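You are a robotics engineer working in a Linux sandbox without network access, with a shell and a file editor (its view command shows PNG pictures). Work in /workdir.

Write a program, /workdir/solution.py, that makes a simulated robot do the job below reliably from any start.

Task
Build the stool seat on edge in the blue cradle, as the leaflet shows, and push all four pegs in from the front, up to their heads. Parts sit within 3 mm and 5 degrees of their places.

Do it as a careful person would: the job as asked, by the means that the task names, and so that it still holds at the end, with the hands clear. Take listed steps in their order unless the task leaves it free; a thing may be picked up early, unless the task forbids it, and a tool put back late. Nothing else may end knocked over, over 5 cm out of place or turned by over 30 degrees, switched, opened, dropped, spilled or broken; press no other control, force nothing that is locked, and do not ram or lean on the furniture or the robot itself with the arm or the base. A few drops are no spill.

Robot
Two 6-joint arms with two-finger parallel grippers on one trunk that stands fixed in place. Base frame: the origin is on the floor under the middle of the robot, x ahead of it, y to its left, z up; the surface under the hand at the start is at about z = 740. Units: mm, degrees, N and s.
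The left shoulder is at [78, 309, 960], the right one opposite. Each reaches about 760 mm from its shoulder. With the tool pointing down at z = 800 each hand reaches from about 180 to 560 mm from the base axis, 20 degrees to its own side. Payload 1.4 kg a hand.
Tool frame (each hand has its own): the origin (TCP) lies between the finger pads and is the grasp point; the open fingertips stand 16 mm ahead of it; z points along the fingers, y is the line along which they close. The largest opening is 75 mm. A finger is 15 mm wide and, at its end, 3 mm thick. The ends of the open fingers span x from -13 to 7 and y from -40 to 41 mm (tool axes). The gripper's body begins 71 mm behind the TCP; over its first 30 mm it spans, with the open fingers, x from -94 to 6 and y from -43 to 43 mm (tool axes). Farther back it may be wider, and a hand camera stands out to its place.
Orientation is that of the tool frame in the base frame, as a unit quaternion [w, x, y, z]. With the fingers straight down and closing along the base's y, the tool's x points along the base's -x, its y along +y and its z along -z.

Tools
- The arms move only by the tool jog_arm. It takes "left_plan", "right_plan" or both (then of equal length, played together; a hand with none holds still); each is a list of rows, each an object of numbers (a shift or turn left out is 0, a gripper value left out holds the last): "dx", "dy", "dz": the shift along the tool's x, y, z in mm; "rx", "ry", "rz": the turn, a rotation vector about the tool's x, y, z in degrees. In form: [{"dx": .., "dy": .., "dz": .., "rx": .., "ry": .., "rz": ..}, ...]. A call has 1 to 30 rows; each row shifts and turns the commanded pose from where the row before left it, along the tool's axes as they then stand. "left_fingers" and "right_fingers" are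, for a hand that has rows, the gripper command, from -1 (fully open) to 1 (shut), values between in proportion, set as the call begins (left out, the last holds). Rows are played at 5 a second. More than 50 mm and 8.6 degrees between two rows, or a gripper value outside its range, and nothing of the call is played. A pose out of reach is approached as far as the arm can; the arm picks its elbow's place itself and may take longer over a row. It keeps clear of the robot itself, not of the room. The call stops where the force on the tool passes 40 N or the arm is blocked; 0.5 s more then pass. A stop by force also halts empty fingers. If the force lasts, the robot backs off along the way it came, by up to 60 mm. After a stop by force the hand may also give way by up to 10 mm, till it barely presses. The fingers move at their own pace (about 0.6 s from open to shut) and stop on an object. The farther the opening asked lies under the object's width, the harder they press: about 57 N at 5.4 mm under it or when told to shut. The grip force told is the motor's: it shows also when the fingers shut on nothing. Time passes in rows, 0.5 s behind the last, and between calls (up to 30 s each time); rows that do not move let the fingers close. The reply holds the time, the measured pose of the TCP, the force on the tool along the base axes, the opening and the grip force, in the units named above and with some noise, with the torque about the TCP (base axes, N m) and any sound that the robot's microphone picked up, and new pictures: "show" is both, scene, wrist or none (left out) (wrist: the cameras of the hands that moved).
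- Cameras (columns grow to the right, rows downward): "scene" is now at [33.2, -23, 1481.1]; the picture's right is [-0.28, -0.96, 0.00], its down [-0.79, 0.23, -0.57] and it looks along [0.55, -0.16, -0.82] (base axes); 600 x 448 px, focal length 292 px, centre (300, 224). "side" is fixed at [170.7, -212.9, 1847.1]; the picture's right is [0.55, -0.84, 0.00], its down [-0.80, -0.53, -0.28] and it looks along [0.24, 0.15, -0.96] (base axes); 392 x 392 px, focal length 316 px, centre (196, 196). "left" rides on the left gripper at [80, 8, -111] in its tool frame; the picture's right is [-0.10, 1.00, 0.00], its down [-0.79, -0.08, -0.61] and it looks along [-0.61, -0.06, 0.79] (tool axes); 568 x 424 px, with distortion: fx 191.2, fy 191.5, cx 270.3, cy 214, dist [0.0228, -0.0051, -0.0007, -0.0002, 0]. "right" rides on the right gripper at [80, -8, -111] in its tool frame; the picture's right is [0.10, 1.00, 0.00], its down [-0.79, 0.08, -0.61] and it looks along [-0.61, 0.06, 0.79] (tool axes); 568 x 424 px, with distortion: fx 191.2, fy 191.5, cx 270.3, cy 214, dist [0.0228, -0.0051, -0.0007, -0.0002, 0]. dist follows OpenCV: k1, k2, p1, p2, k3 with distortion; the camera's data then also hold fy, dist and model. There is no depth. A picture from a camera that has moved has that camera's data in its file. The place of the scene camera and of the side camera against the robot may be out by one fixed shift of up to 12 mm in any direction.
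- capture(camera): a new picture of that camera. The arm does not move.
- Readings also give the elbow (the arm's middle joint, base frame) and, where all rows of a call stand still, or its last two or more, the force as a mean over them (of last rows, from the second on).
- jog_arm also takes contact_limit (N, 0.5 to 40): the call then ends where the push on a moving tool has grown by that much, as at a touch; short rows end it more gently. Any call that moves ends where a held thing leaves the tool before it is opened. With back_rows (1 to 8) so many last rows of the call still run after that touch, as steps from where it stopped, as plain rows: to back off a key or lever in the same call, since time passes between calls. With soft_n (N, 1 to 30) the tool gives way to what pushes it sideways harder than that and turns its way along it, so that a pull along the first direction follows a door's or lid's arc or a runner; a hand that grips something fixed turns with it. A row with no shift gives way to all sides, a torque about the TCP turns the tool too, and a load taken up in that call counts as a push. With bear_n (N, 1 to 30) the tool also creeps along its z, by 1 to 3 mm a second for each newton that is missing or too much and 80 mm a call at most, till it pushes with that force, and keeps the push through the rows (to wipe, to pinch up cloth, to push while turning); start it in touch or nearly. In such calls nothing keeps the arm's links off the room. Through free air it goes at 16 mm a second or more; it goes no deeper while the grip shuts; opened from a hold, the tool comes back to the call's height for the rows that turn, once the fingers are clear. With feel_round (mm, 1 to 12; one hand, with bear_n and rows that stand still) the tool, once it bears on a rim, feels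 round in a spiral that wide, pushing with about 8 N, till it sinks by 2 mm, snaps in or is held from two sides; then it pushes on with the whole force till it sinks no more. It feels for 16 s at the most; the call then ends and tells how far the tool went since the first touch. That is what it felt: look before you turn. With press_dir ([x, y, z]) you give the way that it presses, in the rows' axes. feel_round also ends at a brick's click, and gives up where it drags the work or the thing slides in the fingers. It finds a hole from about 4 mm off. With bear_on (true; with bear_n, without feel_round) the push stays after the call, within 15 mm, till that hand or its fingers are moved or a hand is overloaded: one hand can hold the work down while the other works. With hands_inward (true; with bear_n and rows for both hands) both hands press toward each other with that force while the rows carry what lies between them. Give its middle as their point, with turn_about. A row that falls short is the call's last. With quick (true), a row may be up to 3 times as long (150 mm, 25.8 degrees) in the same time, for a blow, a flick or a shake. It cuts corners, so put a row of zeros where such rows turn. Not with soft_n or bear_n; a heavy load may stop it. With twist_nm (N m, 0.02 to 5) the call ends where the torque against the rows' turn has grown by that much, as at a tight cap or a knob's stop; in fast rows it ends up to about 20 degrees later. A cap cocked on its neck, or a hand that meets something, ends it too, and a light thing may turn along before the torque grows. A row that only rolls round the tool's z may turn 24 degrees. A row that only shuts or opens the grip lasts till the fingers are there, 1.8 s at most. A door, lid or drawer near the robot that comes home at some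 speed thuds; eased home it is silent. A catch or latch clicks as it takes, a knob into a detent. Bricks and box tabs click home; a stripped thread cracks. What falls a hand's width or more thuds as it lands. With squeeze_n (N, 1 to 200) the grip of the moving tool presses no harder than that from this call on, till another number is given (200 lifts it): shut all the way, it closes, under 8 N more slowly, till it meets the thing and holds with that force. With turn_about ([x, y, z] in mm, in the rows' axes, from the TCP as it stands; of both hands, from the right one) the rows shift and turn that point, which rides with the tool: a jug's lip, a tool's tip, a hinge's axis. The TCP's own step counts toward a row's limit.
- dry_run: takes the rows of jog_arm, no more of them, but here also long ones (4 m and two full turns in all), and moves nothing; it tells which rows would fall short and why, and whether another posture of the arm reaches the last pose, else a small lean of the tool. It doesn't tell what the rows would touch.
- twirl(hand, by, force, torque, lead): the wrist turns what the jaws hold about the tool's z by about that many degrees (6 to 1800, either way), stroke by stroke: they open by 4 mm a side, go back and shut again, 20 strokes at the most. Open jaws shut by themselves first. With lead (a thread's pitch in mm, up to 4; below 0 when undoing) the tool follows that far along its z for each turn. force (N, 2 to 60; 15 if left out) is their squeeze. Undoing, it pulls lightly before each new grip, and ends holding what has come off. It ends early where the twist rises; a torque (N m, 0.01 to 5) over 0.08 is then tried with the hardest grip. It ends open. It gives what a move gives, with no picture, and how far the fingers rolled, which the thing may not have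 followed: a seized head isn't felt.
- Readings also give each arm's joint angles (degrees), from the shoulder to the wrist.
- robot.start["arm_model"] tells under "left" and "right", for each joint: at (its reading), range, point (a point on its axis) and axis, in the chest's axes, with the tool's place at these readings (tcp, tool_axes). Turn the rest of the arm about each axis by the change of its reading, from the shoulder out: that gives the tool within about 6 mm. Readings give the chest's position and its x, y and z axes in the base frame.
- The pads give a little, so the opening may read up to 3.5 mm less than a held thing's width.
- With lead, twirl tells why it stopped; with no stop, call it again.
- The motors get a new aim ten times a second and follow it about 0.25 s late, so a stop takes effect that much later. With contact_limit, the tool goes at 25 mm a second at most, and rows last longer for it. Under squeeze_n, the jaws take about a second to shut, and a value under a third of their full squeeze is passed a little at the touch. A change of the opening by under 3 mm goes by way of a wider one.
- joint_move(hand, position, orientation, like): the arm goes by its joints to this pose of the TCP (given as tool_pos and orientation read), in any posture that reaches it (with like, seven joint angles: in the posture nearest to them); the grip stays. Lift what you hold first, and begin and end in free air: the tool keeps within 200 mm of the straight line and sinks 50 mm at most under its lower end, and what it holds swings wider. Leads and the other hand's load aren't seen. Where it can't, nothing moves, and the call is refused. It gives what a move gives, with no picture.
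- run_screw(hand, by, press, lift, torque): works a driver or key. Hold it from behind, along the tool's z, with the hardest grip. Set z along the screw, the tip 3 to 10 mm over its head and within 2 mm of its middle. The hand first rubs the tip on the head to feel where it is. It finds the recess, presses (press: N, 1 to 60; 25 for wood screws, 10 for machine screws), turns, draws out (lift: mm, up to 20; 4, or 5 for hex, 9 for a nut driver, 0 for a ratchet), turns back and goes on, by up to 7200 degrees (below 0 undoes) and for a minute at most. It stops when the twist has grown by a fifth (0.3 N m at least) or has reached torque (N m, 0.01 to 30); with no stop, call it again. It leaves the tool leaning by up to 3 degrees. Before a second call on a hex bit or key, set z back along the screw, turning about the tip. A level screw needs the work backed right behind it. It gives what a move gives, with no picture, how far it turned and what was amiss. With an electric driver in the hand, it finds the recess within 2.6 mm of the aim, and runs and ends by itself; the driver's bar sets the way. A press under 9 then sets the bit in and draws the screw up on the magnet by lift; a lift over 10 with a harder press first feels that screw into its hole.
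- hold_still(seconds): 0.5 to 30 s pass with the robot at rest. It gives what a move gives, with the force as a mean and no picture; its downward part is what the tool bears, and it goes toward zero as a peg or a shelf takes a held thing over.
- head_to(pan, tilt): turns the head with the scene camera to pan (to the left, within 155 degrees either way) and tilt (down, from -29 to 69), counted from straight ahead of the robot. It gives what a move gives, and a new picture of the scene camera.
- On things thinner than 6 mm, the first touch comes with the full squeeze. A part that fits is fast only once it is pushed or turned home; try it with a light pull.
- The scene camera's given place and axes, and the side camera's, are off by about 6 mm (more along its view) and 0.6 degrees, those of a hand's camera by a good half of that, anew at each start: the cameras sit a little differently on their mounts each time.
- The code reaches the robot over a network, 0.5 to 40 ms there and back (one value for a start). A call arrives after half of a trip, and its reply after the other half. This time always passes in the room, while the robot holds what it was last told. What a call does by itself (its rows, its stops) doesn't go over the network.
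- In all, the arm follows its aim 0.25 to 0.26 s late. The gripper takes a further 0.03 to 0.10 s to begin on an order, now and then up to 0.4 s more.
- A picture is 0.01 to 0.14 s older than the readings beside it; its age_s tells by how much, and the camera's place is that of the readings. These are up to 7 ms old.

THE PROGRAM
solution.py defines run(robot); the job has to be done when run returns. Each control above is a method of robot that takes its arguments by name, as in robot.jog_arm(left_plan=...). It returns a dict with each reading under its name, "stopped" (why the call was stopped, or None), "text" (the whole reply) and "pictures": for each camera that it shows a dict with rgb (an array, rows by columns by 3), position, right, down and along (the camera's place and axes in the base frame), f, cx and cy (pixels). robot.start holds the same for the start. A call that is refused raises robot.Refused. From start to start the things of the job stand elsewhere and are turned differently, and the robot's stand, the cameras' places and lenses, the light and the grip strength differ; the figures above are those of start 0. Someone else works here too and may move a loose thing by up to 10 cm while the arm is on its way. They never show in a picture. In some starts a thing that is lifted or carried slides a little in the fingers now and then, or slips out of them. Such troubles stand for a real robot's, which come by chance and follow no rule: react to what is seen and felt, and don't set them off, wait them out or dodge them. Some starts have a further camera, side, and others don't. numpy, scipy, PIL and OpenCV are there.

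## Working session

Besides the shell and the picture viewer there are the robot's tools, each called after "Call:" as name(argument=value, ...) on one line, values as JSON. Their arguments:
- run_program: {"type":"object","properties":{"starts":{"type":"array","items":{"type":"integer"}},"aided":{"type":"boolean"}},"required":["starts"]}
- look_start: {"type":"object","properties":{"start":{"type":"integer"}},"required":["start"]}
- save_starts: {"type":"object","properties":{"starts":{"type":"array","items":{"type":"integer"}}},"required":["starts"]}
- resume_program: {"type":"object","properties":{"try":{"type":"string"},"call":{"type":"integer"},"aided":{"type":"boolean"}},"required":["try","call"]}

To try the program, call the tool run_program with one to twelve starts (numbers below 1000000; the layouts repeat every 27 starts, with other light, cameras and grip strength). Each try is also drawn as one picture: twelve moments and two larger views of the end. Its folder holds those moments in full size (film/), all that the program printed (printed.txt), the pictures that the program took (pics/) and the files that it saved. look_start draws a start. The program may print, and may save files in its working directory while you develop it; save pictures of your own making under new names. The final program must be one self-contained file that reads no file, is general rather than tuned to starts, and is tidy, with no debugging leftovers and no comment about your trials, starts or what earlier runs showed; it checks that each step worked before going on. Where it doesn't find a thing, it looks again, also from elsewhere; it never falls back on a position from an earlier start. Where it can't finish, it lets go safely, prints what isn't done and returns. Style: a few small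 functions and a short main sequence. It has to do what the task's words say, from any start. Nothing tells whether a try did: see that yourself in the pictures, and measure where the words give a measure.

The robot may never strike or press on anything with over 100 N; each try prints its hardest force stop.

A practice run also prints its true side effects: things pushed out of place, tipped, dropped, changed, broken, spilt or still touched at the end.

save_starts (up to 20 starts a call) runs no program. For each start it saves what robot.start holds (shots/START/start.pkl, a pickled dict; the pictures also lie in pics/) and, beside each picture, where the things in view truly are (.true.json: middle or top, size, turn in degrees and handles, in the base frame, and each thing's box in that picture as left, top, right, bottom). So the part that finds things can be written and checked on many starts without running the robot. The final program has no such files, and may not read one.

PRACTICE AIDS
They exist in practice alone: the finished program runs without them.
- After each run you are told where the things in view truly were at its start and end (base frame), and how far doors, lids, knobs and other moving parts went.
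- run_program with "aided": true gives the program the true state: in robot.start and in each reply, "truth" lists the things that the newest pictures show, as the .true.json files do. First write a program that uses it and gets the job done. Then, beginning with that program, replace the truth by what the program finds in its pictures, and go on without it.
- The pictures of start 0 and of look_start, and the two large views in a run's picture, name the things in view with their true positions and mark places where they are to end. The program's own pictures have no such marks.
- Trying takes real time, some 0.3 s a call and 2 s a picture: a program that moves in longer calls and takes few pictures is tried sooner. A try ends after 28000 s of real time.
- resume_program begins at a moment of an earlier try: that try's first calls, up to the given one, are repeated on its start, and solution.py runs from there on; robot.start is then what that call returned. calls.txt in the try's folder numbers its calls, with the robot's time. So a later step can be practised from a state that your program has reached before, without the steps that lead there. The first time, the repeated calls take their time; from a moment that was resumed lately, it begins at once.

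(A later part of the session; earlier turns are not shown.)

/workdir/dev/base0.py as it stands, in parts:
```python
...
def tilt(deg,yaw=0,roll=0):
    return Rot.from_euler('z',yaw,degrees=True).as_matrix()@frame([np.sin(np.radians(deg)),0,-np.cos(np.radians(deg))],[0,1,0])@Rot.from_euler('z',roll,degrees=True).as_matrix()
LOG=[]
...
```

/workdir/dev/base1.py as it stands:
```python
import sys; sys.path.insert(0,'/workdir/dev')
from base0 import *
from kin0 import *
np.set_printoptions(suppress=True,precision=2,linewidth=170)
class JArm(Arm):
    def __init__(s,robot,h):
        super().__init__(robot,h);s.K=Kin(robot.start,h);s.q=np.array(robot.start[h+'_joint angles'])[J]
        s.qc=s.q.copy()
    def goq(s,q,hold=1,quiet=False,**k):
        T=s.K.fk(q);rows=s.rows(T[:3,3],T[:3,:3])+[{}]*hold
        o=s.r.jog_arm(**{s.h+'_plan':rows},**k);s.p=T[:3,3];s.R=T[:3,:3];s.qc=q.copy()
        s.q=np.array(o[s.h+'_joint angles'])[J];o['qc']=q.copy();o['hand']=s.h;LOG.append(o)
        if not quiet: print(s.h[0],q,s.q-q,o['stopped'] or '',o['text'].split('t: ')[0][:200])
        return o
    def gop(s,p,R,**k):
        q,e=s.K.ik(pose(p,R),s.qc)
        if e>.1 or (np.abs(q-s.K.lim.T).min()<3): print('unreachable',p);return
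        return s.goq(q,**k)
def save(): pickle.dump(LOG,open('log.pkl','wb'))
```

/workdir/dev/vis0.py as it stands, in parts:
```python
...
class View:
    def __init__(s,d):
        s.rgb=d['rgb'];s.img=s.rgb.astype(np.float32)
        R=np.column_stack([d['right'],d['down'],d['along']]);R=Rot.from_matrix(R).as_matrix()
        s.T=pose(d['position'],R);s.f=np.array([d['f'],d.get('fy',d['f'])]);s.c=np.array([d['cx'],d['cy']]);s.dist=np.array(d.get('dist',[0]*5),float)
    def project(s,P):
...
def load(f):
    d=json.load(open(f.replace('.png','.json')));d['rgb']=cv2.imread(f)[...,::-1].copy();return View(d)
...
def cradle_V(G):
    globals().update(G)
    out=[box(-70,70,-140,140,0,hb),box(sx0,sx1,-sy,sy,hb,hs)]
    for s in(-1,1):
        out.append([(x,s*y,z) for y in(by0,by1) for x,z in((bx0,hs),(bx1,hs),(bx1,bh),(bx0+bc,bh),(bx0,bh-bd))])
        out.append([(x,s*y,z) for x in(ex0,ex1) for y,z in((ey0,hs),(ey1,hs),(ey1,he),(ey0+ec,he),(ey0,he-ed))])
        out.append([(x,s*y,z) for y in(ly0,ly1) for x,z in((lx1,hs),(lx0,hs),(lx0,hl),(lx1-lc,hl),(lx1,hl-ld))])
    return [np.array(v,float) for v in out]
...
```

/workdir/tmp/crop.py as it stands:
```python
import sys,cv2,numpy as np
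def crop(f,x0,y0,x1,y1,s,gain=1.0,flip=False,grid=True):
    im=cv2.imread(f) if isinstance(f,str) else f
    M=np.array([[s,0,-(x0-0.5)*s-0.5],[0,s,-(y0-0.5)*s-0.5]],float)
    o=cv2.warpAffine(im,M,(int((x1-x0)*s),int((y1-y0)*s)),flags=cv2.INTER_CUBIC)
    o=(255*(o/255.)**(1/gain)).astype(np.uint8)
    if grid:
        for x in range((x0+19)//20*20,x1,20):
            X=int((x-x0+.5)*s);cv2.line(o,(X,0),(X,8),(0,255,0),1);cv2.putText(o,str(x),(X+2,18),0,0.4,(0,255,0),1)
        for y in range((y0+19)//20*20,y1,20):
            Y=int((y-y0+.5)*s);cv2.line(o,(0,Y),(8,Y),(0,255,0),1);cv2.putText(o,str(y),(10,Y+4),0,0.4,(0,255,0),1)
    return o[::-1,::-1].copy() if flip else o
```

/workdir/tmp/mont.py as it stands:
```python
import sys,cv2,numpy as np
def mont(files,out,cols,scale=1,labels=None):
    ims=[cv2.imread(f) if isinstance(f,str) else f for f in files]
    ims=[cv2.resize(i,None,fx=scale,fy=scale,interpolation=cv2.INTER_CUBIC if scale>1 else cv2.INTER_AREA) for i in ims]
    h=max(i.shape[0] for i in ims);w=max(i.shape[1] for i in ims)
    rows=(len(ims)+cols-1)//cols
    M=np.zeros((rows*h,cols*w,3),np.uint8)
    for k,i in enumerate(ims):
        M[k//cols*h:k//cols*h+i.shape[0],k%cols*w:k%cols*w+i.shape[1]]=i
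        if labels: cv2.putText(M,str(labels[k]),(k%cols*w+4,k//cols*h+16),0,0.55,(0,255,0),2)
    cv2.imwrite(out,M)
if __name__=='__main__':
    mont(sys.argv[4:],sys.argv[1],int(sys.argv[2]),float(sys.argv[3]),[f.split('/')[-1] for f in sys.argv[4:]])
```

View /workdir/tmp/m.png

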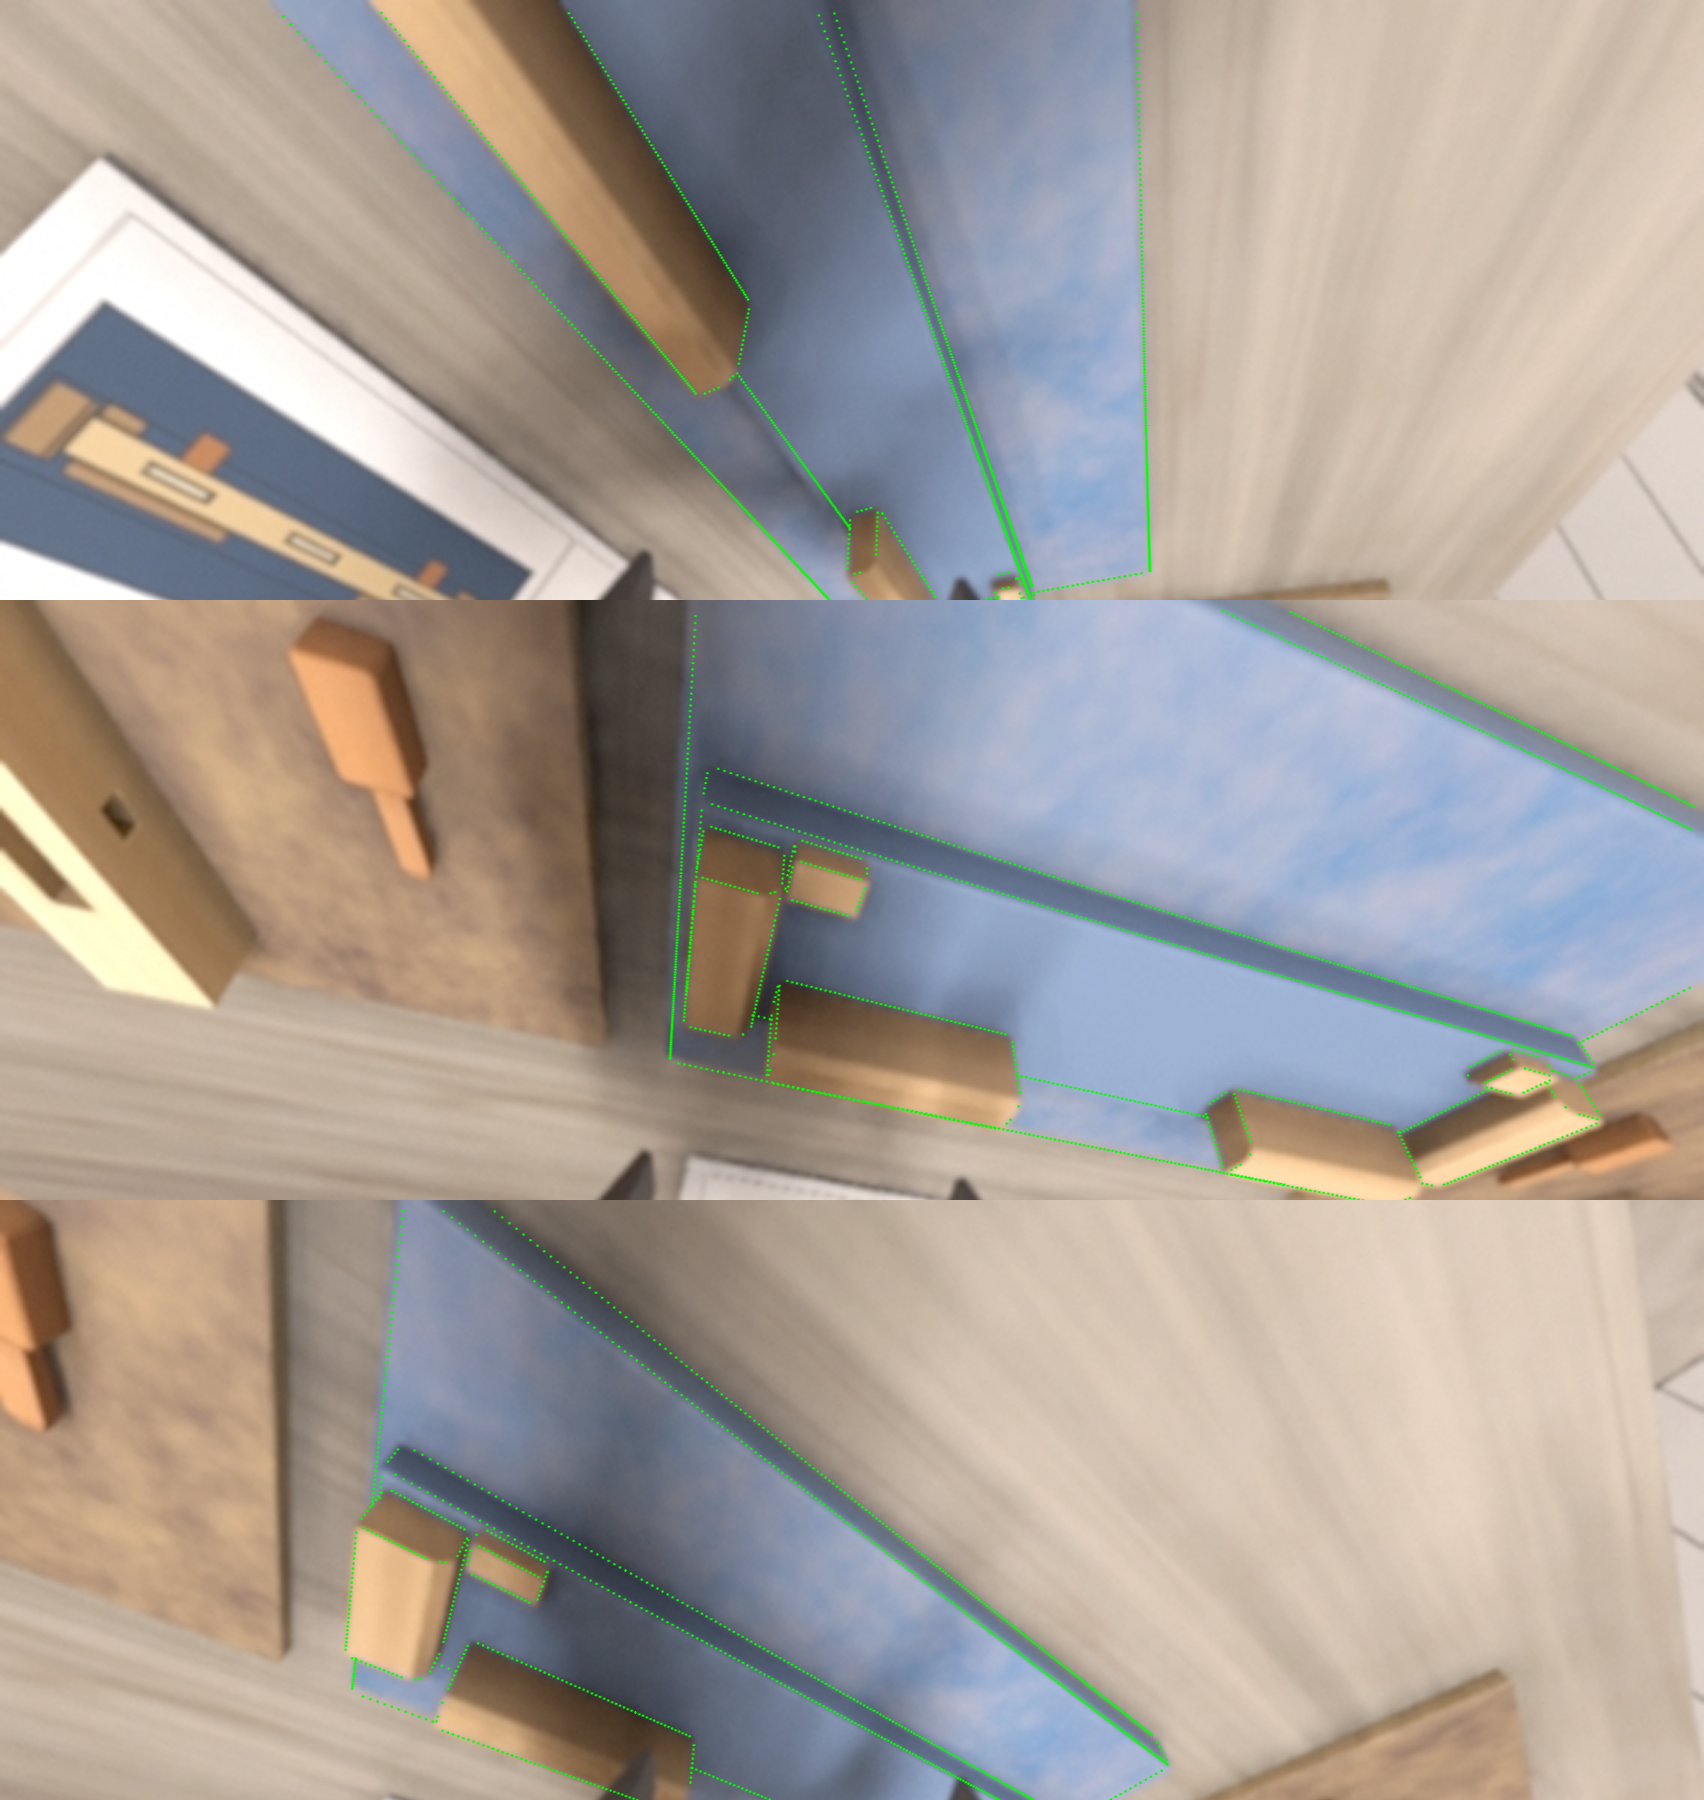

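```bash
cd /workdir; cat > solution.py <<'E'
import sys; sys.path.insert(0,'/workdir/dev')
from base1 import *
def run(robot):
    L=JArm(robot,'left');R=JArm(robot,'right')
    w=dict(show='wrist',quiet=True)
    R.gop([400,-150,1000],tilt(40),quiet=True)
    R.gop([440,-60,1000],tilt(40),quiet=True)
    L.gop([330,250,1050],tilt(40),quiet=True)
    def shot():
        o=robot.capture(camera='left');o['hand']='left';LOG.append(o)
    L.gop([380,110,1080],tilt(45,-90),**w)
    L.gop([380,50,1080],tilt(45,-90),**w)
    R.gop([440,-60,1020],tilt(50,0,90),right_fingers=1,quiet=True);shot()
    R.gop([440,-60,1020],tilt(50,0,-90),right_fingers=-1,quiet=True);shot()
    R.gop([400,-60,1000],tilt(0,0,0),right_fingers=1,quiet=True);shot()
    L.gop([330,250,1050],tilt(40),quiet=True)
    for f in (-1,-.5,0,.5,1):
        o=R.gop([500,-70,950],tilt(40,0,0),right_fingers=f,hold=4,**w);print(f,o['right_width'],o['right_gripper_force'])
    R.gop([540,-70,870],tilt(35),right_fingers=-1,quiet=True)
    q0=R.qc.copy();sg=np.array([1,-1,1,1,1,1]);D=np.array([.45,1.8,1,1.5,1.05,.9])
    R.goq(q0-sg*3,quiet=True)
    for d in np.arange(0,2.01,.1):
        o=R.goq(q0+sg*(d+D),quiet=True);print('%.1f'%d,(R.q-q0)*sg,o['right_tool_pos'])
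    save()
E
```

```text
(no output)
```

Call:
run_program(starts=[9])

```text
start 9: the program ran to its end; ended at 48 s after 38 calls; force stops 0; side effects: none; picture: runs/007_start9/film.png
truly, at the start (base frame, mm): seat slat middle [460.0, 286.0, 859.0], turned -95.0 degrees; seat slat middle [540.0, 279.0, 859.0], turned -95.0 degrees; seat slat middle [619.0, 273.0, 859.0], turned -95.0 degrees; mortised rail middle [507.0, -342.0, 764.0], turned 0.0 degrees; square peg middle [481.0, 174.0, 756.0], turned -95.0 degrees; square peg middle [458.0, -272.0, 756.0], turned -90.0 degrees; mortised rail middle [507.0, -410.0, 764.0], turned 0.0 degrees; square peg middle [580.0, 165.0, 756.0], turned -95.0 degrees; square peg middle [558.0, -272.0, 756.0], turned -90.0 degrees; parts board middle [507.0, -337.0, 744.0], turned -90.0 degrees; parts board middle [536.0, 235.0, 759.0], turned -95.0 degrees
truly, at the end (base frame, mm): seat slat middle [460.0, 286.0, 859.0], turned -95.0 degrees; seat slat middle [540.0, 279.0, 859.0], turned -95.0 degrees; seat slat middle [619.0, 273.0, 859.0], turned -95.0 degrees; mortised rail middle [507.0, -342.0, 764.0], turned 0.0 degrees; square peg middle [481.0, 174.0, 756.0], turned -95.0 degrees; square peg middle [458.0, -272.0, 756.0], turned -90.0 degrees; mortised rail middle [507.0, -410.0, 764.0], turned 0.0 degrees; square peg middle [580.0, 165.0, 756.0], turned -95.0 degrees; square peg middle [558.0, -272.0, 756.0], turned -90.0 degrees; seat cradle middle [557.0, -70.0, 770.0], turned -90.0 degrees; parts board middle [536.0, 235.0, 759.0], turned -95.0 degrees; seat leaflet middle [816.0, 10.0, 873.0], turned -92.0 degrees; parts board middle [507.0, -337.0, 744.0], turned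 -90.0 degrees
unreachable [440, -60, 1020]
unreachable [400, -60, 1000]
-1 75.1 0.0
-0.5 55.9 0.1
0 38.1 0.1
0.5 18.9 0.1
1 0.0 40.8
0.0 [ -1.67   5.18  23.79 -25.15 -11.47  73.67] [531.6, -26.3, 847.5]
0.1 [ -1.67   5.28  23.79 -24.45 -11.47  73.67] [529.6, -27.0, 845.9]
0.2 [ -1.67   5.28  23.79 -24.25 -11.47  73.77] [529.0, -26.8, 845.8]
0.3 [ -1.67   5.28  23.39 -23.45 -11.67  73.87] [528.0, -26.2, 846.3]
0.4 [ -1.57   5.28  23.39 -23.35 -11.67  73.97] [527.8, -25.9, 846.5]
0.5 [ -1.57   5.28  23.29 -23.15 -11.67  73.97] [527.0, -25.6, 846.2]
0.6 [ -1.37   5.48  23.29 -23.05 -11.67  74.07] [526.6, -24.4, 847.9]
0.7 [ -1.27   5.58  23.29 -22.85 -11.67  74.17] [525.7, -23.4, 848.3]
0.8 [ -1.07   5.58  23.29 -22.85 -11.67  74.27] [525.2, -22.0, 848.5]
0.9 [ -1.07   5.88  23.19 -22.35 -11.67  74.37] [524.0, -21.9, 849.8]
1.0 [ -0.97   5.88  23.19 -22.05 -11.67  74.37] [523.2, -22.0, 849.6]
1.1 [ -0.87   5.98  23.19 -21.95 -11.67  74.37] [522.8, -21.6, 850.2]
1.2 [ -0.87   5.98  22.89 -21.45 -11.77  74.37] [522.8, -21.1, 850.9]
1.3 [ -0.77   6.08  22.79 -21.35 -11.77  74.37] [521.9, -20.1, 851.5]
1.4 [ -0.77   6.18  22.79 -21.35 -11.77  74.47] [522.2, -19.9, 852.7]
1.5 [ -0.57   6.18  22.69 -20.95 -11.77  74.57] [520.8, -18.7, 852.9]
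1.6 [ -0.57   6.28  22.69 -20.75 -11.77  74.57] [520.6, -18.7, 853.7]
1.7 [ -0.57   6.38  22.09 -20.15 -11.77  74.57] [521.6, -17.8, 856.2]
1.8 [ -0.37   6.38  22.09 -20.05 -11.77  74.57] [520.7, -16.3, 856.4]
1.9 [ -0.37   6.38  21.99 -20.05 -11.77  74.67] [520.8, -16.2, 856.7]
2.0 [ -0.27   6.48  21.99 -19.95 -11.77  74.67] [520.3, -15.3, 857.1]
```

```bash
cd /workdir; python3 - <<'E'
import sys,pickle; sys.path[:0]=['dev','tmp']
from kin0 import *
from mont import *
np.set_printoptions(suppress=True,precision=1,linewidth=170)
log=pickle.load(open('runs/007_start9/log.pkl','rb'))
for o in log[:16]:
    if 'qc' in o:
        print(o['hand'],o['qc'],np.array(o[o['hand']+'_joint angles'])[J]-o['qc'],o['stopped'],[l for l in o['text'].split('\n') if l.split(':')[0] not in o],[k for k in o if k not in log[0]])
    else: print(list(o))
ims=[o['pictures']['left']['rgb'][::-1,::-1,::-1][124:] for o in log if 'left' in o['pictures']]+[o['pictures']['right']['rgb'][::-1,::-1,::-1][:300] for o in log if 'right' in o['pictures']][::2]
mont([(255*(i/255.)**.6).astype(np.uint8) for i in ims],'tmp/m.png',3)
E
```

```text
right [ 29.4  -2.1 107.8  38.2 108.4  23.3] [-0.5 -0.5  0.3  2.3 -1.5 -1. ] None [] []
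right [ 38.   16.9  85.8  43.9 113.3  30.9] [-0.7 -0.9  0.5 -1.  -1.2 -1.4] None [] []
left [ 14.3 -24.2 113.6  51.4  99.1  11. ] [-0.4  1.  -1.7  2.3 -1.5 -1.1] None [] ["left joints allow a turn about the tool's z of"]
left [ 17.9  12.2  72.7  77.9  47.7 -65.4] [-0.6 -1.   1.4 -1.5  1.1  0.8] None [] ["left joints allow a turn about the tool's z of"]
left [ 27.1  15.4  69.5  70.6  51.  -54.1] [-0.2 -1.9  2.2  1.4 -1.1 -1.4] None [] ["left joints allow a turn about the tool's z of"]
['stopped', 'text', 'taken', 'pictures', 'hand']
right [ 48.4  14.   96.9  30.7 124.9 -54.1] [ -9.2   2.9 -11.8  12.6 -10.2  74.9] None [] ['right hand out of reach, approached as far as the arm can']
['stopped', 'text', 'taken', 'pictures', 'hand']
['stopped', 'text', 'taken', 'pictures', 'hand']
left [ 14.3 -24.2 113.6  51.4  99.1  11. ] [ 0.8  0.9 -0.6 -1.2 -0.7 -0.9] None [] ["left joints allow a turn about the tool's z of"]
right [ 32.1  26.9  83.5  34.2 110.   25.7] [ -3.2  -8.9  22.7 -17.7  -9.8  72.5] None [] ['left_mean force', 'right_mean force']
right [ 32.1  26.9  83.5  34.2 110.   25.7] [ -3.3  -8.9  22.7 -17.7  -9.8  72.5] None [] ['left_mean force', 'right_mean force']
right [ 32.1  26.9  83.5  34.2 110.   25.7] [ -3.3  -8.9  23.1 -18.5  -9.8  72.5] None [] ['left_mean force', 'right_mean force']
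right [ 32.1  26.9  83.5  34.2 110.   25.7] [ -3.3  -8.9  23.1 -18.5  -9.9  72.6] None [] ['left_mean force', 'right_mean force']
right [ 32.1  26.9  83.5  34.2 110.   25.7] [ -3.3  -8.9  23.2 -18.5  -9.9  72.6] None [] ['left_mean force', 'right_mean force']
right [ 28.7  41.9  76.1  30.5 106.   24.1] [ -1.1  -6.3  23.8 -24.4 -11.2  74.2] None [] []
```

View /workdir/tmp/m.png

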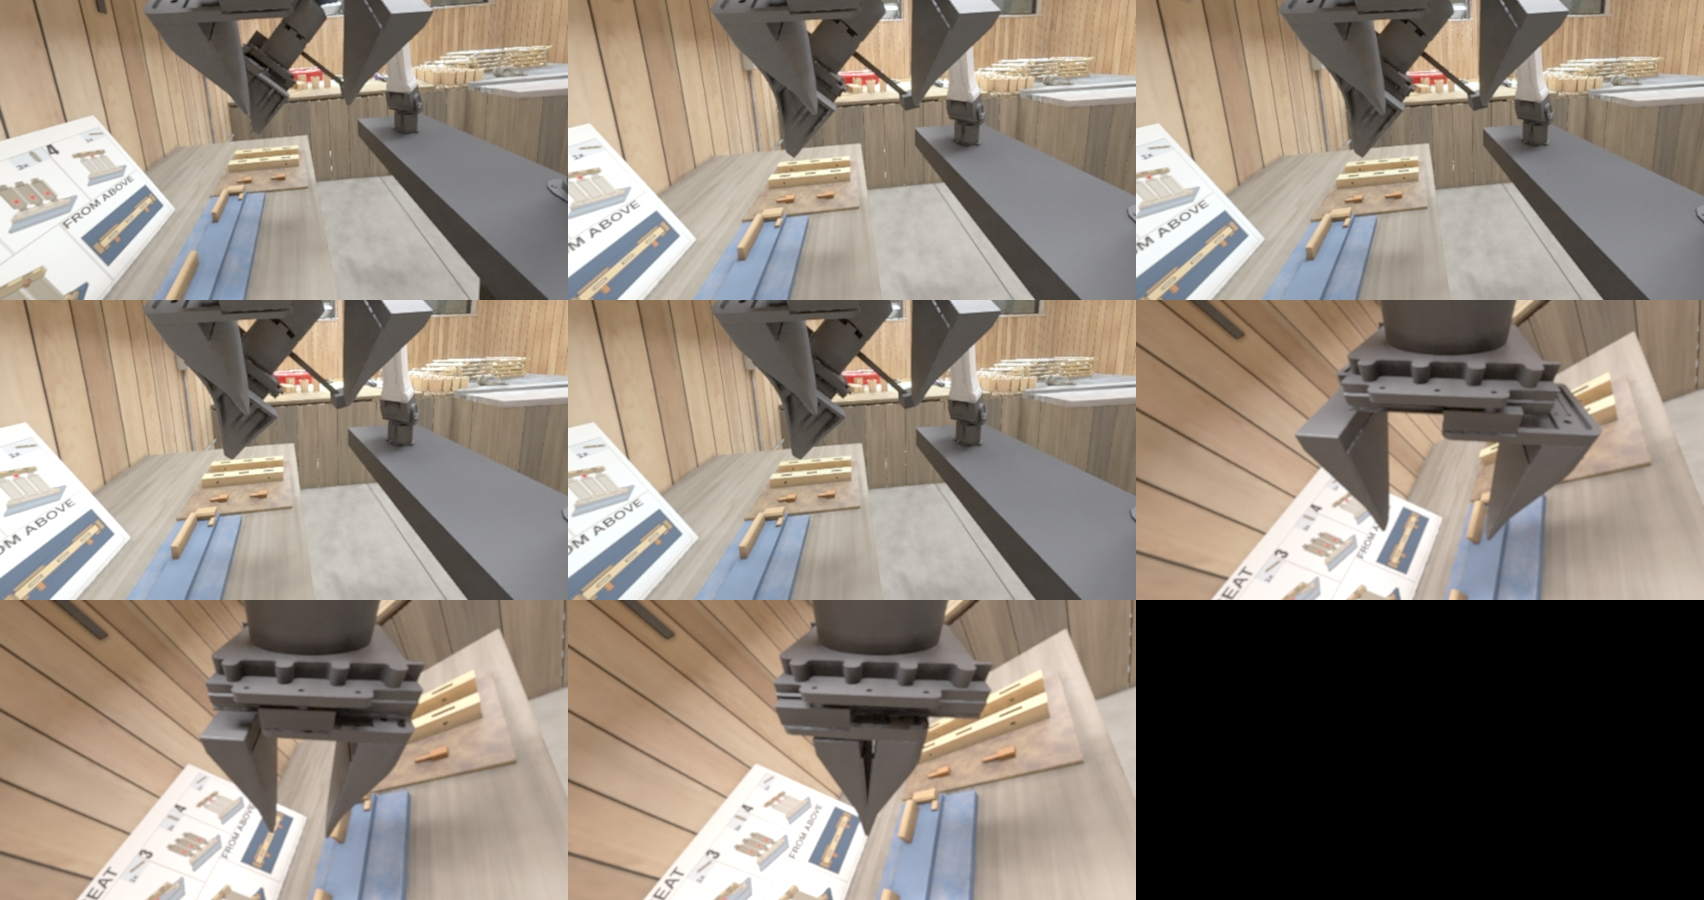

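```bash
cd /workdir
cat > dev/trk.py <<'E'
import numpy as np, cv2, json
from scipy.spatial import ConvexHull, cKDTree
from scipy.spatial.transform import Rotation as Rot
inv=np.linalg.inv
def pose(p=(0,0,0),R=np.eye(3)):
    T=np.eye(4);T[:3,:3]=R;T[:3,3]=p;return T
def twist(v): return pose(v[:3],Rot.from_rotvec(v[3:],degrees=True).as_matrix())
def untwist(T): return np.r_[T[:3,3],Rot.from_matrix(T[:3,:3]).as_rotvec(degrees=True)]
def ap(T,P): return np.asarray(P,float)@T[:3,:3].T+T[:3,3]
def box(x0,x1,y0,y1,z0,z1): return [(x,y,z) for x in(x0,x1) for y in(y0,y1) for z in(z0,z1)]
class Shape:
    def __init__(s,solids,marks=(),spacing=2.5,like=None):
        s.solids=[np.array(v,float) for v in solids];s.marks=marks
        allV=s.solids+[np.array(m[0],float) for m in marks]
        if like is None:
            s.hulls=[];s.edges=[]
            for k,V in enumerate(s.solids):
                eq=ConvexHull(V).equations;eq=eq[np.unique(np.round(eq,4)+0.,axis=0,return_index=True)[1]];s.hulls.append(eq)
                on=np.abs(V@eq[:,:3].T+eq[:,3])<1e-3
                s.edges+=[(k,i,j,eq[on[i]&on[j]]) for i in range(len(V)) for j in range(i) if (on[i]&on[j]).sum()==2]
            for k,(V,n) in enumerate(marks):
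                e=np.r_[n,-np.dot(n,V[0])];s.edges+=[(len(solids)+k,i,i-1,np.array([e,e])) for i in range(len(V))]
            s.count=[int(np.linalg.norm(allV[k][i]-allV[k][j])/spacing) for k,i,j,_ in s.edges]
        else: s.edges,s.count,s.hulls=like.edges,like.count,like.hulls
        P,D,F,I=[],[],[],[]
        for e,((k,i,j,f),n) in enumerate(zip(s.edges,s.count)):
            if n<1: continue
            a,b=allV[k][i],allV[k][j];P.append(a+((np.arange(n)+.5)/n)[:,None]*(b-a));D+=[(b-a)/n]*n;F+=[f]*n;I+=[e]*n
        s.P,s.D,s.F,s.I=np.vstack(P),np.array(D),np.array(F),np.array(I)
        c=(s.F[:,0,:3]*s.F[:,1,:3]).sum(1);s.soft=(c>.5)&(c<.9999)
    def hides(s,eye,P,margin=-.3):
        out=np.zeros(len(P),bool)
        for eq in s.hulls:
            a=eq[:,:3]@eye+eq[:,3]-margin;b=(P-eye)@eq[:,:3].T+1e-9;t=-a/b
            out|=np.where(b<0,t,0).max(1).clip(0)<np.where(b>0,t,1).min(1).clip(None,1)
        return out
class View:
    def __init__(s,d):
        s.rgb=d['rgb'];s.img=s.rgb.astype(np.float32)
        s.T=pose(d['position'],Rot.from_matrix(np.column_stack([d['right'],d['down'],d['along']])).as_matrix())
        s.f=np.array([d['f'],d.get('fy',d['f'])]);s.c=np.array([d['cx'],d['cy']]);s.dist=np.array(d.get('dist',[0]*5),float);s.ymax=1e9
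    def project(s,P):
        P=ap(inv(s.T),P);z=np.maximum(P[...,2],1e-3);x=P[...,0]/z;y=P[...,1]/z
        k1,k2,p1,p2,k3=s.dist;r=np.minimum(x*x+y*y,4.5);g=1+r*(k1+r*(k2+r*k3))
        return np.stack([x*g+2*p1*x*y+p2*(r+2*x*x),y*g+2*p2*x*y+p1*(r+2*y*y)],-1)*s.f+s.c
def load(f):
    d=json.load(open(f.replace('.png','.json')));d['rgb']=cv2.imread(f)[...,::-1].copy();return View(d)
def outline(view,bodies,others=(),crowd=2.2):
    "bodies: [(shape,T)] -> world points, uv, normal, weight, index"
    eye=view.T[:3,3];P,D,I,K=[],[],[],[]
    for k,(sh,T) in enumerate(bodies):
        f=sh.F@np.r_[ap(inv(T),eye),1]>0;ok=f.any(1)&~(f.all(1)&sh.soft)
        P.append(ap(T,sh.P[ok]));D.append(sh.D[ok]@T[:3,:3].T);I.append(sh.I[ok]+1000*k);K.append(np.flatnonzero(ok))
    P,D,I,K=np.vstack(P),np.vstack(D),np.concatenate(I),np.concatenate(K)
    uv=view.project(P);h,w=view.rgb.shape[:2]
    ok=(uv>3).all(1)&(uv<[w-4,min(h-4,view.ymax)]).all(1)
    for sh,T,*m in list(bodies)+list(others):
        Ti=inv(T);ok[ok]=~sh.hides(ap(Ti,eye),ap(Ti,P[ok]),*m)
    P,D,I,K,uv=P[ok],D[ok],I[ok],K[ok],uv[ok]
    t=view.project(P+D/2)-view.project(P-D/2);L=np.linalg.norm(t,axis=1)+1e-9;n=np.stack([-t[:,1],t[:,0]],1)/L[:,None]
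    wt=np.minimum(L/3,1.3)
    if len(P)>1 and crowd:
        a,b=cKDTree(uv).query_pairs(4,output_type='ndarray').T
        gap=np.abs(((uv[a]-uv[b])*n[a]).sum(1));c=(I[a]!=I[b])&(np.abs((n[a]*n[b]).sum(1))>.8)&(gap<crowd)
        wt[np.r_[a[c],b[c]]]*=.25
    return P,uv,n,wt,K,I
def peaks(view,uv,n,R):
    "for every offset (step .5) along the normal: nearest edge and its strength"
    o=np.arange(-R-1.5,R+1.6,.5);t=np.stack([-n[:,1],n[:,0]],1);prof=0
    for a in(-1.2,0,1.2):
        q=((uv+a*t)[:,None]+o[None,:,None]*n[:,None]).astype(np.float32)
        prof=prof+cv2.remap(view.img,q[...,0],q[...,1],cv2.INTER_CUBIC,borderMode=cv2.BORDER_REPLICATE)/3
    d=prof[:,4:]-prof[:,:-4];d=d-.5*d.mean(2,keepdims=True)
    g=np.linalg.norm(d,axis=2)/(prof[:,2:-2].mean(2)+40)*160;o=o[3:-3]
    a,b,c=g[:,:-2],g[:,1:-1],g[:,2:];pk=(b>=a)&(b>c)&(b>3)
    at=np.where(pk,o+.25*(a-c)/np.minimum(a-2*b+c,-1e-6),1e3);st=np.where(pk,b*b/(b*b+100),0)
    idx=np.arange(len(o));lo=np.maximum.accumulate(np.where(pk,idx,0),1);hi=np.minimum.accumulate(np.where(pk,idx,len(o)-1)[:,::-1],1)[:,::-1]
    T=lambda A,i:np.take_along_axis(A,i,1)
    near=np.where(T(st,lo)/(1+(T(at,lo)-o)**2)>T(st,hi)/(1+(T(at,hi)-o)**2),lo,hi)
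    return T(at,near),T(st,near)
def spread(F,s):
    "6x6 basis of world twists (about origin) for sigmas s in frame F"
    R=F[:3,:3];B=np.zeros((6,6));B[:3,:3]=B[3:,3:]=R;B[:3,3:]=np.cross(F[:3,3],R.T).T*np.pi/180
    return B*np.array(s,float)
def move(v,c):
    R=Rot.from_rotvec(v[3:],degrees=True).as_matrix()
    return pose(v[:3]+np.cross(np.radians(v[3:]),c)+c-R@c,R)
RNG=np.random.default_rng(0)
def fit(view,bodies,B,others=(),tries=300):
    c=bodies[0][1][:3,3];u=np.zeros(B.shape[1]);I=np.eye(len(u))
    for H,k in((tries,1),(tries//5,.25),(1,0),(1,0)):
        if H<1: continue
        M=move(B@u,c);P,uv,n,wt,_,_=outline(view,[(s,M@T) for s,T in bodies],others)
        if len(P)<8: return M,0,0
        if H>1 and len(P)>500:
            i=RNG.choice(len(P),500,False);P,uv,n,wt=P[i],uv[i],n[i],wt[i]*len(P)/500
        Jm=np.stack([((view.project(P+.01*(b[:3]+np.cross(np.radians(b[3:]),P)))-uv)*n).sum(1)*100 for b in B.T],1)
        R=int(np.clip(4+2.5*k*np.percentile(np.linalg.norm(Jm,axis=1),80),4,45));at,st=peaks(view,uv,n,R)
        U=RNG.normal(size=(H,len(u)))*k;U[0]=0;JJ=(Jm[:,:,None]*Jm[:,None]).reshape(len(P),-1);row=np.arange(len(P))
        for s in((4,3,2.5,2,1.5,1.2,1,.8,.8) if H>1 else(.8,.7,.6,.6)):
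            off=U@Jm.T;i=np.clip(np.rint((off+R)*2),0,at.shape[1]-1).astype(int);r=at[row,i]-off
            good=wt*st[row,i]/(1+(r/s)**2);w=good/(1+(r/s)**2)/s**2
            U=U+np.linalg.solve((w@JJ).reshape(H,len(u),-1)+I,((w*r)@Jm-U-u)[...,None])[...,0]
        sc=good.sum(1)-.5*((U+u)**2).sum(1);b=sc.argmax();u=u+U[b]
    return move(B@u,c),good.sum()/wt.sum(),wt.sum()
def draw(view,bodies,others=(),s=3,im=None,col=(0,255,0),gain=1.3):
    if im is None:
        im=cv2.resize(view.rgb[...,::-1],None,fx=s,fy=s,interpolation=cv2.INTER_CUBIC);im=(255*(im/255.)**(1/gain)).astype(np.uint8)
    for u in outline(view,bodies,others)[1]: cv2.circle(im,tuple(np.round(((u+.5)*s-.5)*16).astype(int)),12,col,-1,cv2.LINE_AA,4)
    return im
def bundle(obs,make,G,iters=4,fixed=(),sig=3,ps=(3,3,3,1,1,1)):
    G=dict(G);Gs=dict(G);keys=[k for k in G if k not in fixed]
    for it in range(iters):
        sh=make(G,None);dS=[make({**G,k:G[k]+.01},sh) for k in keys]
        H=np.eye(len(keys))/sig**2;b=np.array([(Gs[k]-G[k])/sig**2 for k in keys]);tot=[]
        for o in obs:
            v=o['view'];oth=o.get('others',());M,q,_=fit(v,[(sh,o['T'])],spread(o['T'],ps),oth,tries=0);T=o['T']=M@o['T'];tot.append(q);o['q']=q
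            P,uv,n,wt,K,_=outline(v,[(sh,T)],oth);at,st=peaks(v,uv,n,4);r=at[:,8];w=wt*st[:,8]/(1+(r/.8)**2)**2
            Jp=np.stack([((v.project(ap(T@twist(e*.01),sh.P[K]))-uv)*n).sum(1)*100 for e in np.eye(6)],1)
            Jg=np.stack([((v.project(ap(T,S.P[K]))-uv)*n).sum(1)*100 for S in dS],1)
            if 'prior' in o:
                W=np.diag(1/np.array(o['prior'][1])**2);r=r+Jp@untwist(inv(o['prior'][0])@T)
            else: W=1e-4*np.eye(6)
            X=np.linalg.solve(Jp.T@(Jp*w[:,None])+W,Jp.T*w);Jr=Jg-Jp@(X@Jg)
            H+=Jr.T@(Jg*w[:,None]);b+=Jr.T@(w*r)
        for k,d in zip(keys,np.linalg.solve(H,b)): G[k]+=d
        print(np.round(np.mean(tot),3),end=' ')
    sd=np.sqrt(np.diag(inv(H)))*.5
    print('\n',', '.join(f'{k}={G[k]:.2f}' +(f'(±{s:.1f})' if s>.15 else '') for k,s in zip(keys,sd)))
    return G
E
cat > tmp/ba2.py <<'E'
import sys,pickle,time; sys.path[:0]=['dev','tmp']
from vis0 import cradle_V
from trk import *
from mont import mont
np.set_printoptions(suppress=True,precision=2,linewidth=170)
log=pickle.load(open('runs/006_start9/log.pkl','rb'))
G0={'hb': 17.72, 'sx0': -23.21, 'sx1': 25.55, 'sy': 135.58, 'hs': 30.29, 'bx0': 14.12, 'bx1': 24.76, 'by0': 40.63, 'by1': 111.43, 'bh': 56.83, 'bc': 2.82, 'bd': 2.92, 'ex0': -18.88, 'ex1': 21.42, 'ey0': 117.41, 'ey1': 134.76, 'he': 46.85, 'ec': 3.6, 'ed': 3.01, 'lx0': -21.61, 'lx1': -12.01, 'ly0': 99.47, 'ly1': 115.63, 'hl': 37.36, 'lc': 2, 'ld': 2.41}
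make=lambda G,like:Shape(cradle_V(G),spacing=3,like=like)
C=pose((557,-70,740));sh=make(G0,None)
obs=[]
vs=[(View(o['pictures'][o['hand']]),o) for o in log if o['hand'] in o['pictures']]+[(load(f'runs/005_start9/pics/{f}_right.png'),None) for f in ('005','006','007','008','010','013')]+[(load(f'runs/004_start9/pics/{f}_right.png'),None) for f in ('006','007','009','010','011','013','014')]
def search():
  obs=[]
  for v,o in vs:
    v.ymax=182
    M,q,n=fit(v,[(sh,C)],spread(v.T,(6,6,6,2,2,2)))
    obs.append(dict(view=v,T=M@C,o=o,q=q))
  print(np.array([o['q'] for o in obs]));return obs
t=time.time();obs=search();print((time.time()-t)/len(obs))
G=bundle([o for o in obs[28:] if o['q']>.4],make,G0,iters=8);sh=make(G,None)
obs=search()
G=bundle([o for o in obs[28:] if o['q']>.5],make,G,iters=8);sh=make(G,None)
pickle.dump(G,open('tmp/cradleG.pkl','wb'))
obs=search()
pickle.dump([dict(T=C@inv(o['T'])@o['view'].T,q=o['q'],cam=o['view'].T,hand=o['o']['hand'],qm=np.array(o['o'][o['o']['hand']+'_joint angles'])[[0,1,3,4,5,6]],qc=o['o']['qc']) for o in obs if o['o']],open('tmp/obs6.pkl','wb'))
for o in obs[:31]: print(o['o']['right_joint angles'],untwist(inv(o['view'].T)@C@inv(o['T'])@o['view'].T))
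E
time python3 tmp/ba2.py
```

```text
[0.63 0.63 0.63 0.62 0.61 0.62 0.6  0.6  0.6  0.6  0.62 0.63 0.62 0.62 0.62 0.63 0.63 0.62 0.6  0.6  0.61 0.6  0.62 0.61 0.62 0.61 0.61 0.61 0.62 0.6  0.59 0.64 0.57
 0.62 0.68 0.64 0.61 0.65 0.6  0.62 0.6  0.6  0.64 0.64 0.6  0.61 0.54 0.64 0.65 0.68 0.67 0.68 0.64 0.57 0.67 0.66 0.65 0.63 0.54 0.54 0.63 0.66 0.6  0.7  0.63 0.7
 0.76 0.76 0.93 0.   0.  ]
0.06479231068785761
0.641 0.646 0.668 0.659 0.674 0.661 0.676 0.664 
 hb=16.05, sx0=-22.93, sx1=29.48, sy=135.35, hs=28.31, bx0=15.09, bx1=25.76, by0=40.99, by1=112.09, bh=54.57, bc=2.82(±1.1), bd=2.92(±1.1), ex0=-17.82, ex1=22.79, ey0=118.10, ey1=135.74, he=44.41, ec=3.65(±0.4), ed=3.05, lx0=-20.86, lx1=-11.37, ly0=99.63, ly1=116.50, hl=34.95, lc=0.43, ld=2.43(±1.3)
[0.68 0.69 0.68 0.69 0.69 0.69 0.68 0.68 0.68 0.68 0.69 0.7  0.69 0.68 0.67 0.68 0.66 0.66 0.64 0.63 0.63 0.63 0.66 0.66 0.67 0.69 0.68 0.69 0.68 0.68 0.69 0.68 0.61
 0.58 0.7  0.64 0.66 0.72 0.66 0.67 0.68 0.64 0.7  0.71 0.65 0.66 0.54 0.71 0.74 0.77 0.74 0.73 0.71 0.61 0.74 0.73 0.68 0.72 0.59 0.58 0.65 0.69 0.62 0.65 0.71 0.76
 0.68 0.77 0.93 0.   0.  ]
0.684 0.676 0.694 0.683 0.698 0.685 0.699 0.7 
 hb=15.49, sx0=-22.60, sx1=31.87, sy=135.59, hs=27.72, bx0=15.74, bx1=26.37, by0=41.20, by1=112.63, bh=54.18, bc=2.81(±1.1), bd=2.91(±1.1), ex0=-17.48, ex1=23.56, ey0=118.76, ey1=136.42, he=43.82, ec=5.24(±0.4), ed=2.51(±0.2), lx0=-20.50, lx1=-10.81, ly0=100.06, ly1=117.07, hl=34.30, lc=0.58, ld=2.53(±1.3)
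[0.68 0.69 0.68 0.68 0.69 0.69 0.68 0.67 0.67 0.67 0.69 0.69 0.69 0.67 0.66 0.67 0.66 0.66 0.64 0.65 0.64 0.64 0.66 0.66 0.67 0.69 0.68 0.69 0.68 0.67 0.68 0.69 0.66
 0.55 0.69 0.69 0.67 0.72 0.63 0.69 0.67 0.61 0.69 0.7  0.67 0.65 0.57 0.69 0.74 0.77 0.77 0.74 0.7  0.62 0.75 0.75 0.7  0.75 0.59 0.6  0.66 0.69 0.61 0.66 0.69 0.74
 0.72 0.77 0.93 0.   0.  ]
[28.4, 44.9, 0.0, 69.2, 32.6, 106.5, 22.4] [ 7.08 -3.72  1.05 -1.3  -0.75  0.45]
[28.5, 44.8, 0.0, 69.2, 33.0, 106.6, 22.9] [ 6.27 -3.44  1.27 -1.27 -0.69  0.57]
[28.7, 44.7, 0.0, 69.3, 33.1, 106.6, 23.2] [ 4.99 -3.98  2.08 -1.23 -0.92  0.63]
[28.8, 44.7, 0.0, 69.4, 33.6, 106.7, 24.0] [ 4.9  -3.89  2.4  -1.23 -0.93  0.64]
[29.3, 44.7, 0.0, 70.3, 33.6, 106.7, 24.3] [ 5.18 -4.44  2.54 -1.19 -1.01  0.64]
[29.9, 44.6, 0.0, 70.9, 34.3, 107.1, 24.9] [ 5.16 -4.67  2.84 -1.23 -0.93  0.68]
[30.1, 44.6, 0.0, 71.1, 34.8, 107.5, 25.3] [ 5.06 -4.69  3.15 -1.05 -0.89  0.74]
[30.0, 44.6, 0.0, 71.1, 34.9, 107.5, 25.2] [ 5.64 -4.46  2.53 -1.09 -0.85  0.69]
[29.8, 44.6, 0.0, 71.1, 34.9, 107.5, 25.2] [ 6.88 -4.46  1.45 -1.09 -0.7   0.65]
[29.8, 44.7, 0.0, 71.0, 34.9, 107.4, 25.2] [ 7.22 -4.42  1.07 -1.14 -0.7   0.64]
[29.1, 44.7, 0.0, 71.0, 34.9, 107.4, 25.1] [ 7.41 -4.58  1.29 -1.18 -0.81  0.59]
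[28.6, 44.8, 0.0, 70.6, 34.9, 107.0, 24.5] [ 6.87 -4.31  1.07 -1.24 -0.81  0.59]
[28.0, 44.8, 0.0, 69.9, 34.9, 106.2, 24.0] [ 7.09 -3.8   0.82 -1.24 -0.87  0.57]
[27.6, 44.8, 0.0, 69.9, 33.6, 106.0, 23.3] [ 6.99 -3.92  1.12 -1.2  -0.84  0.58]
[27.1, 45.5, 0.0, 69.0, 33.6, 105.4, 22.8] [ 6.78 -3.73  0.78 -1.23 -0.89  0.5 ]
[26.6, 46.2, 0.0, 68.6, 33.1, 105.1, 22.6] [ 6.66 -4.04  0.62 -1.19 -0.84  0.51]
[26.0, 46.6, 0.0, 68.1, 32.7, 104.6, 22.0] [ 6.95 -3.6   0.76 -1.21 -0.87  0.49]
[25.5, 47.0, 0.0, 67.5, 32.3, 104.1, 21.4] [ 6.4  -3.22  0.95 -1.14 -0.8   0.53]
[25.1, 47.3, 0.0, 67.4, 31.7, 103.6, 21.0] [ 6.22 -3.45  0.84 -1.14 -0.78  0.51]
[25.2, 47.3, 0.0, 67.5, 31.6, 103.6, 21.0] [ 5.67 -3.62  1.48 -1.11 -0.84  0.52]
[25.4, 47.2, 0.0, 67.5, 31.6, 103.7, 21.0] [ 4.39 -3.48  1.93 -1.09 -0.97  0.59]
[25.5, 47.2, 0.0, 67.5, 31.7, 103.8, 21.1] [ 3.55 -3.58  2.56 -1.08 -0.91  0.63]
[26.0, 47.1, 0.0, 68.1, 31.7, 103.8, 21.1] [ 4.12 -3.79  2.47 -1.07 -0.93  0.59]
[26.7, 47.1, 0.0, 68.1, 31.7, 104.0, 21.3] [ 4.02 -4.28  2.33 -1.14 -0.84  0.67]
[26.9, 47.1, 0.0, 68.1, 31.7, 104.1, 21.9] [ 4.14 -4.23  2.72 -1.1  -0.86  0.65]
[27.5, 47.0, 0.0, 69.2, 32.1, 104.8, 22.6] [ 4.46 -4.67  2.84 -1.18 -0.83  0.68]
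[28.0, 47.0, 0.0, 69.4, 32.5, 105.2, 23.2] [ 4.63 -4.91  3.03 -1.1  -0.89  0.67]
[28.9, 46.5, 0.0, 69.8, 33.0, 106.3, 23.8] [ 4.99 -4.96  2.8  -1.11 -0.89  0.67]
[29.1, 46.3, 0.0, 69.9, 33.7, 106.6, 24.2] [ 4.96 -4.98  3.05 -1.08 -0.95  0.64]
[29.6, 45.8, 0.0, 70.5, 34.6, 106.8, 24.9] [ 4.76 -4.52  3.46 -0.99 -0.89  0.7 ]
[30.3, 45.0, 0.0, 71.0, 34.9, 107.3, 25.2] [ 4.8  -4.51  3.06 -0.98 -0.8   0.73]
real	0m31.582s
user	0m44.424s
sys	0m1.131s
```

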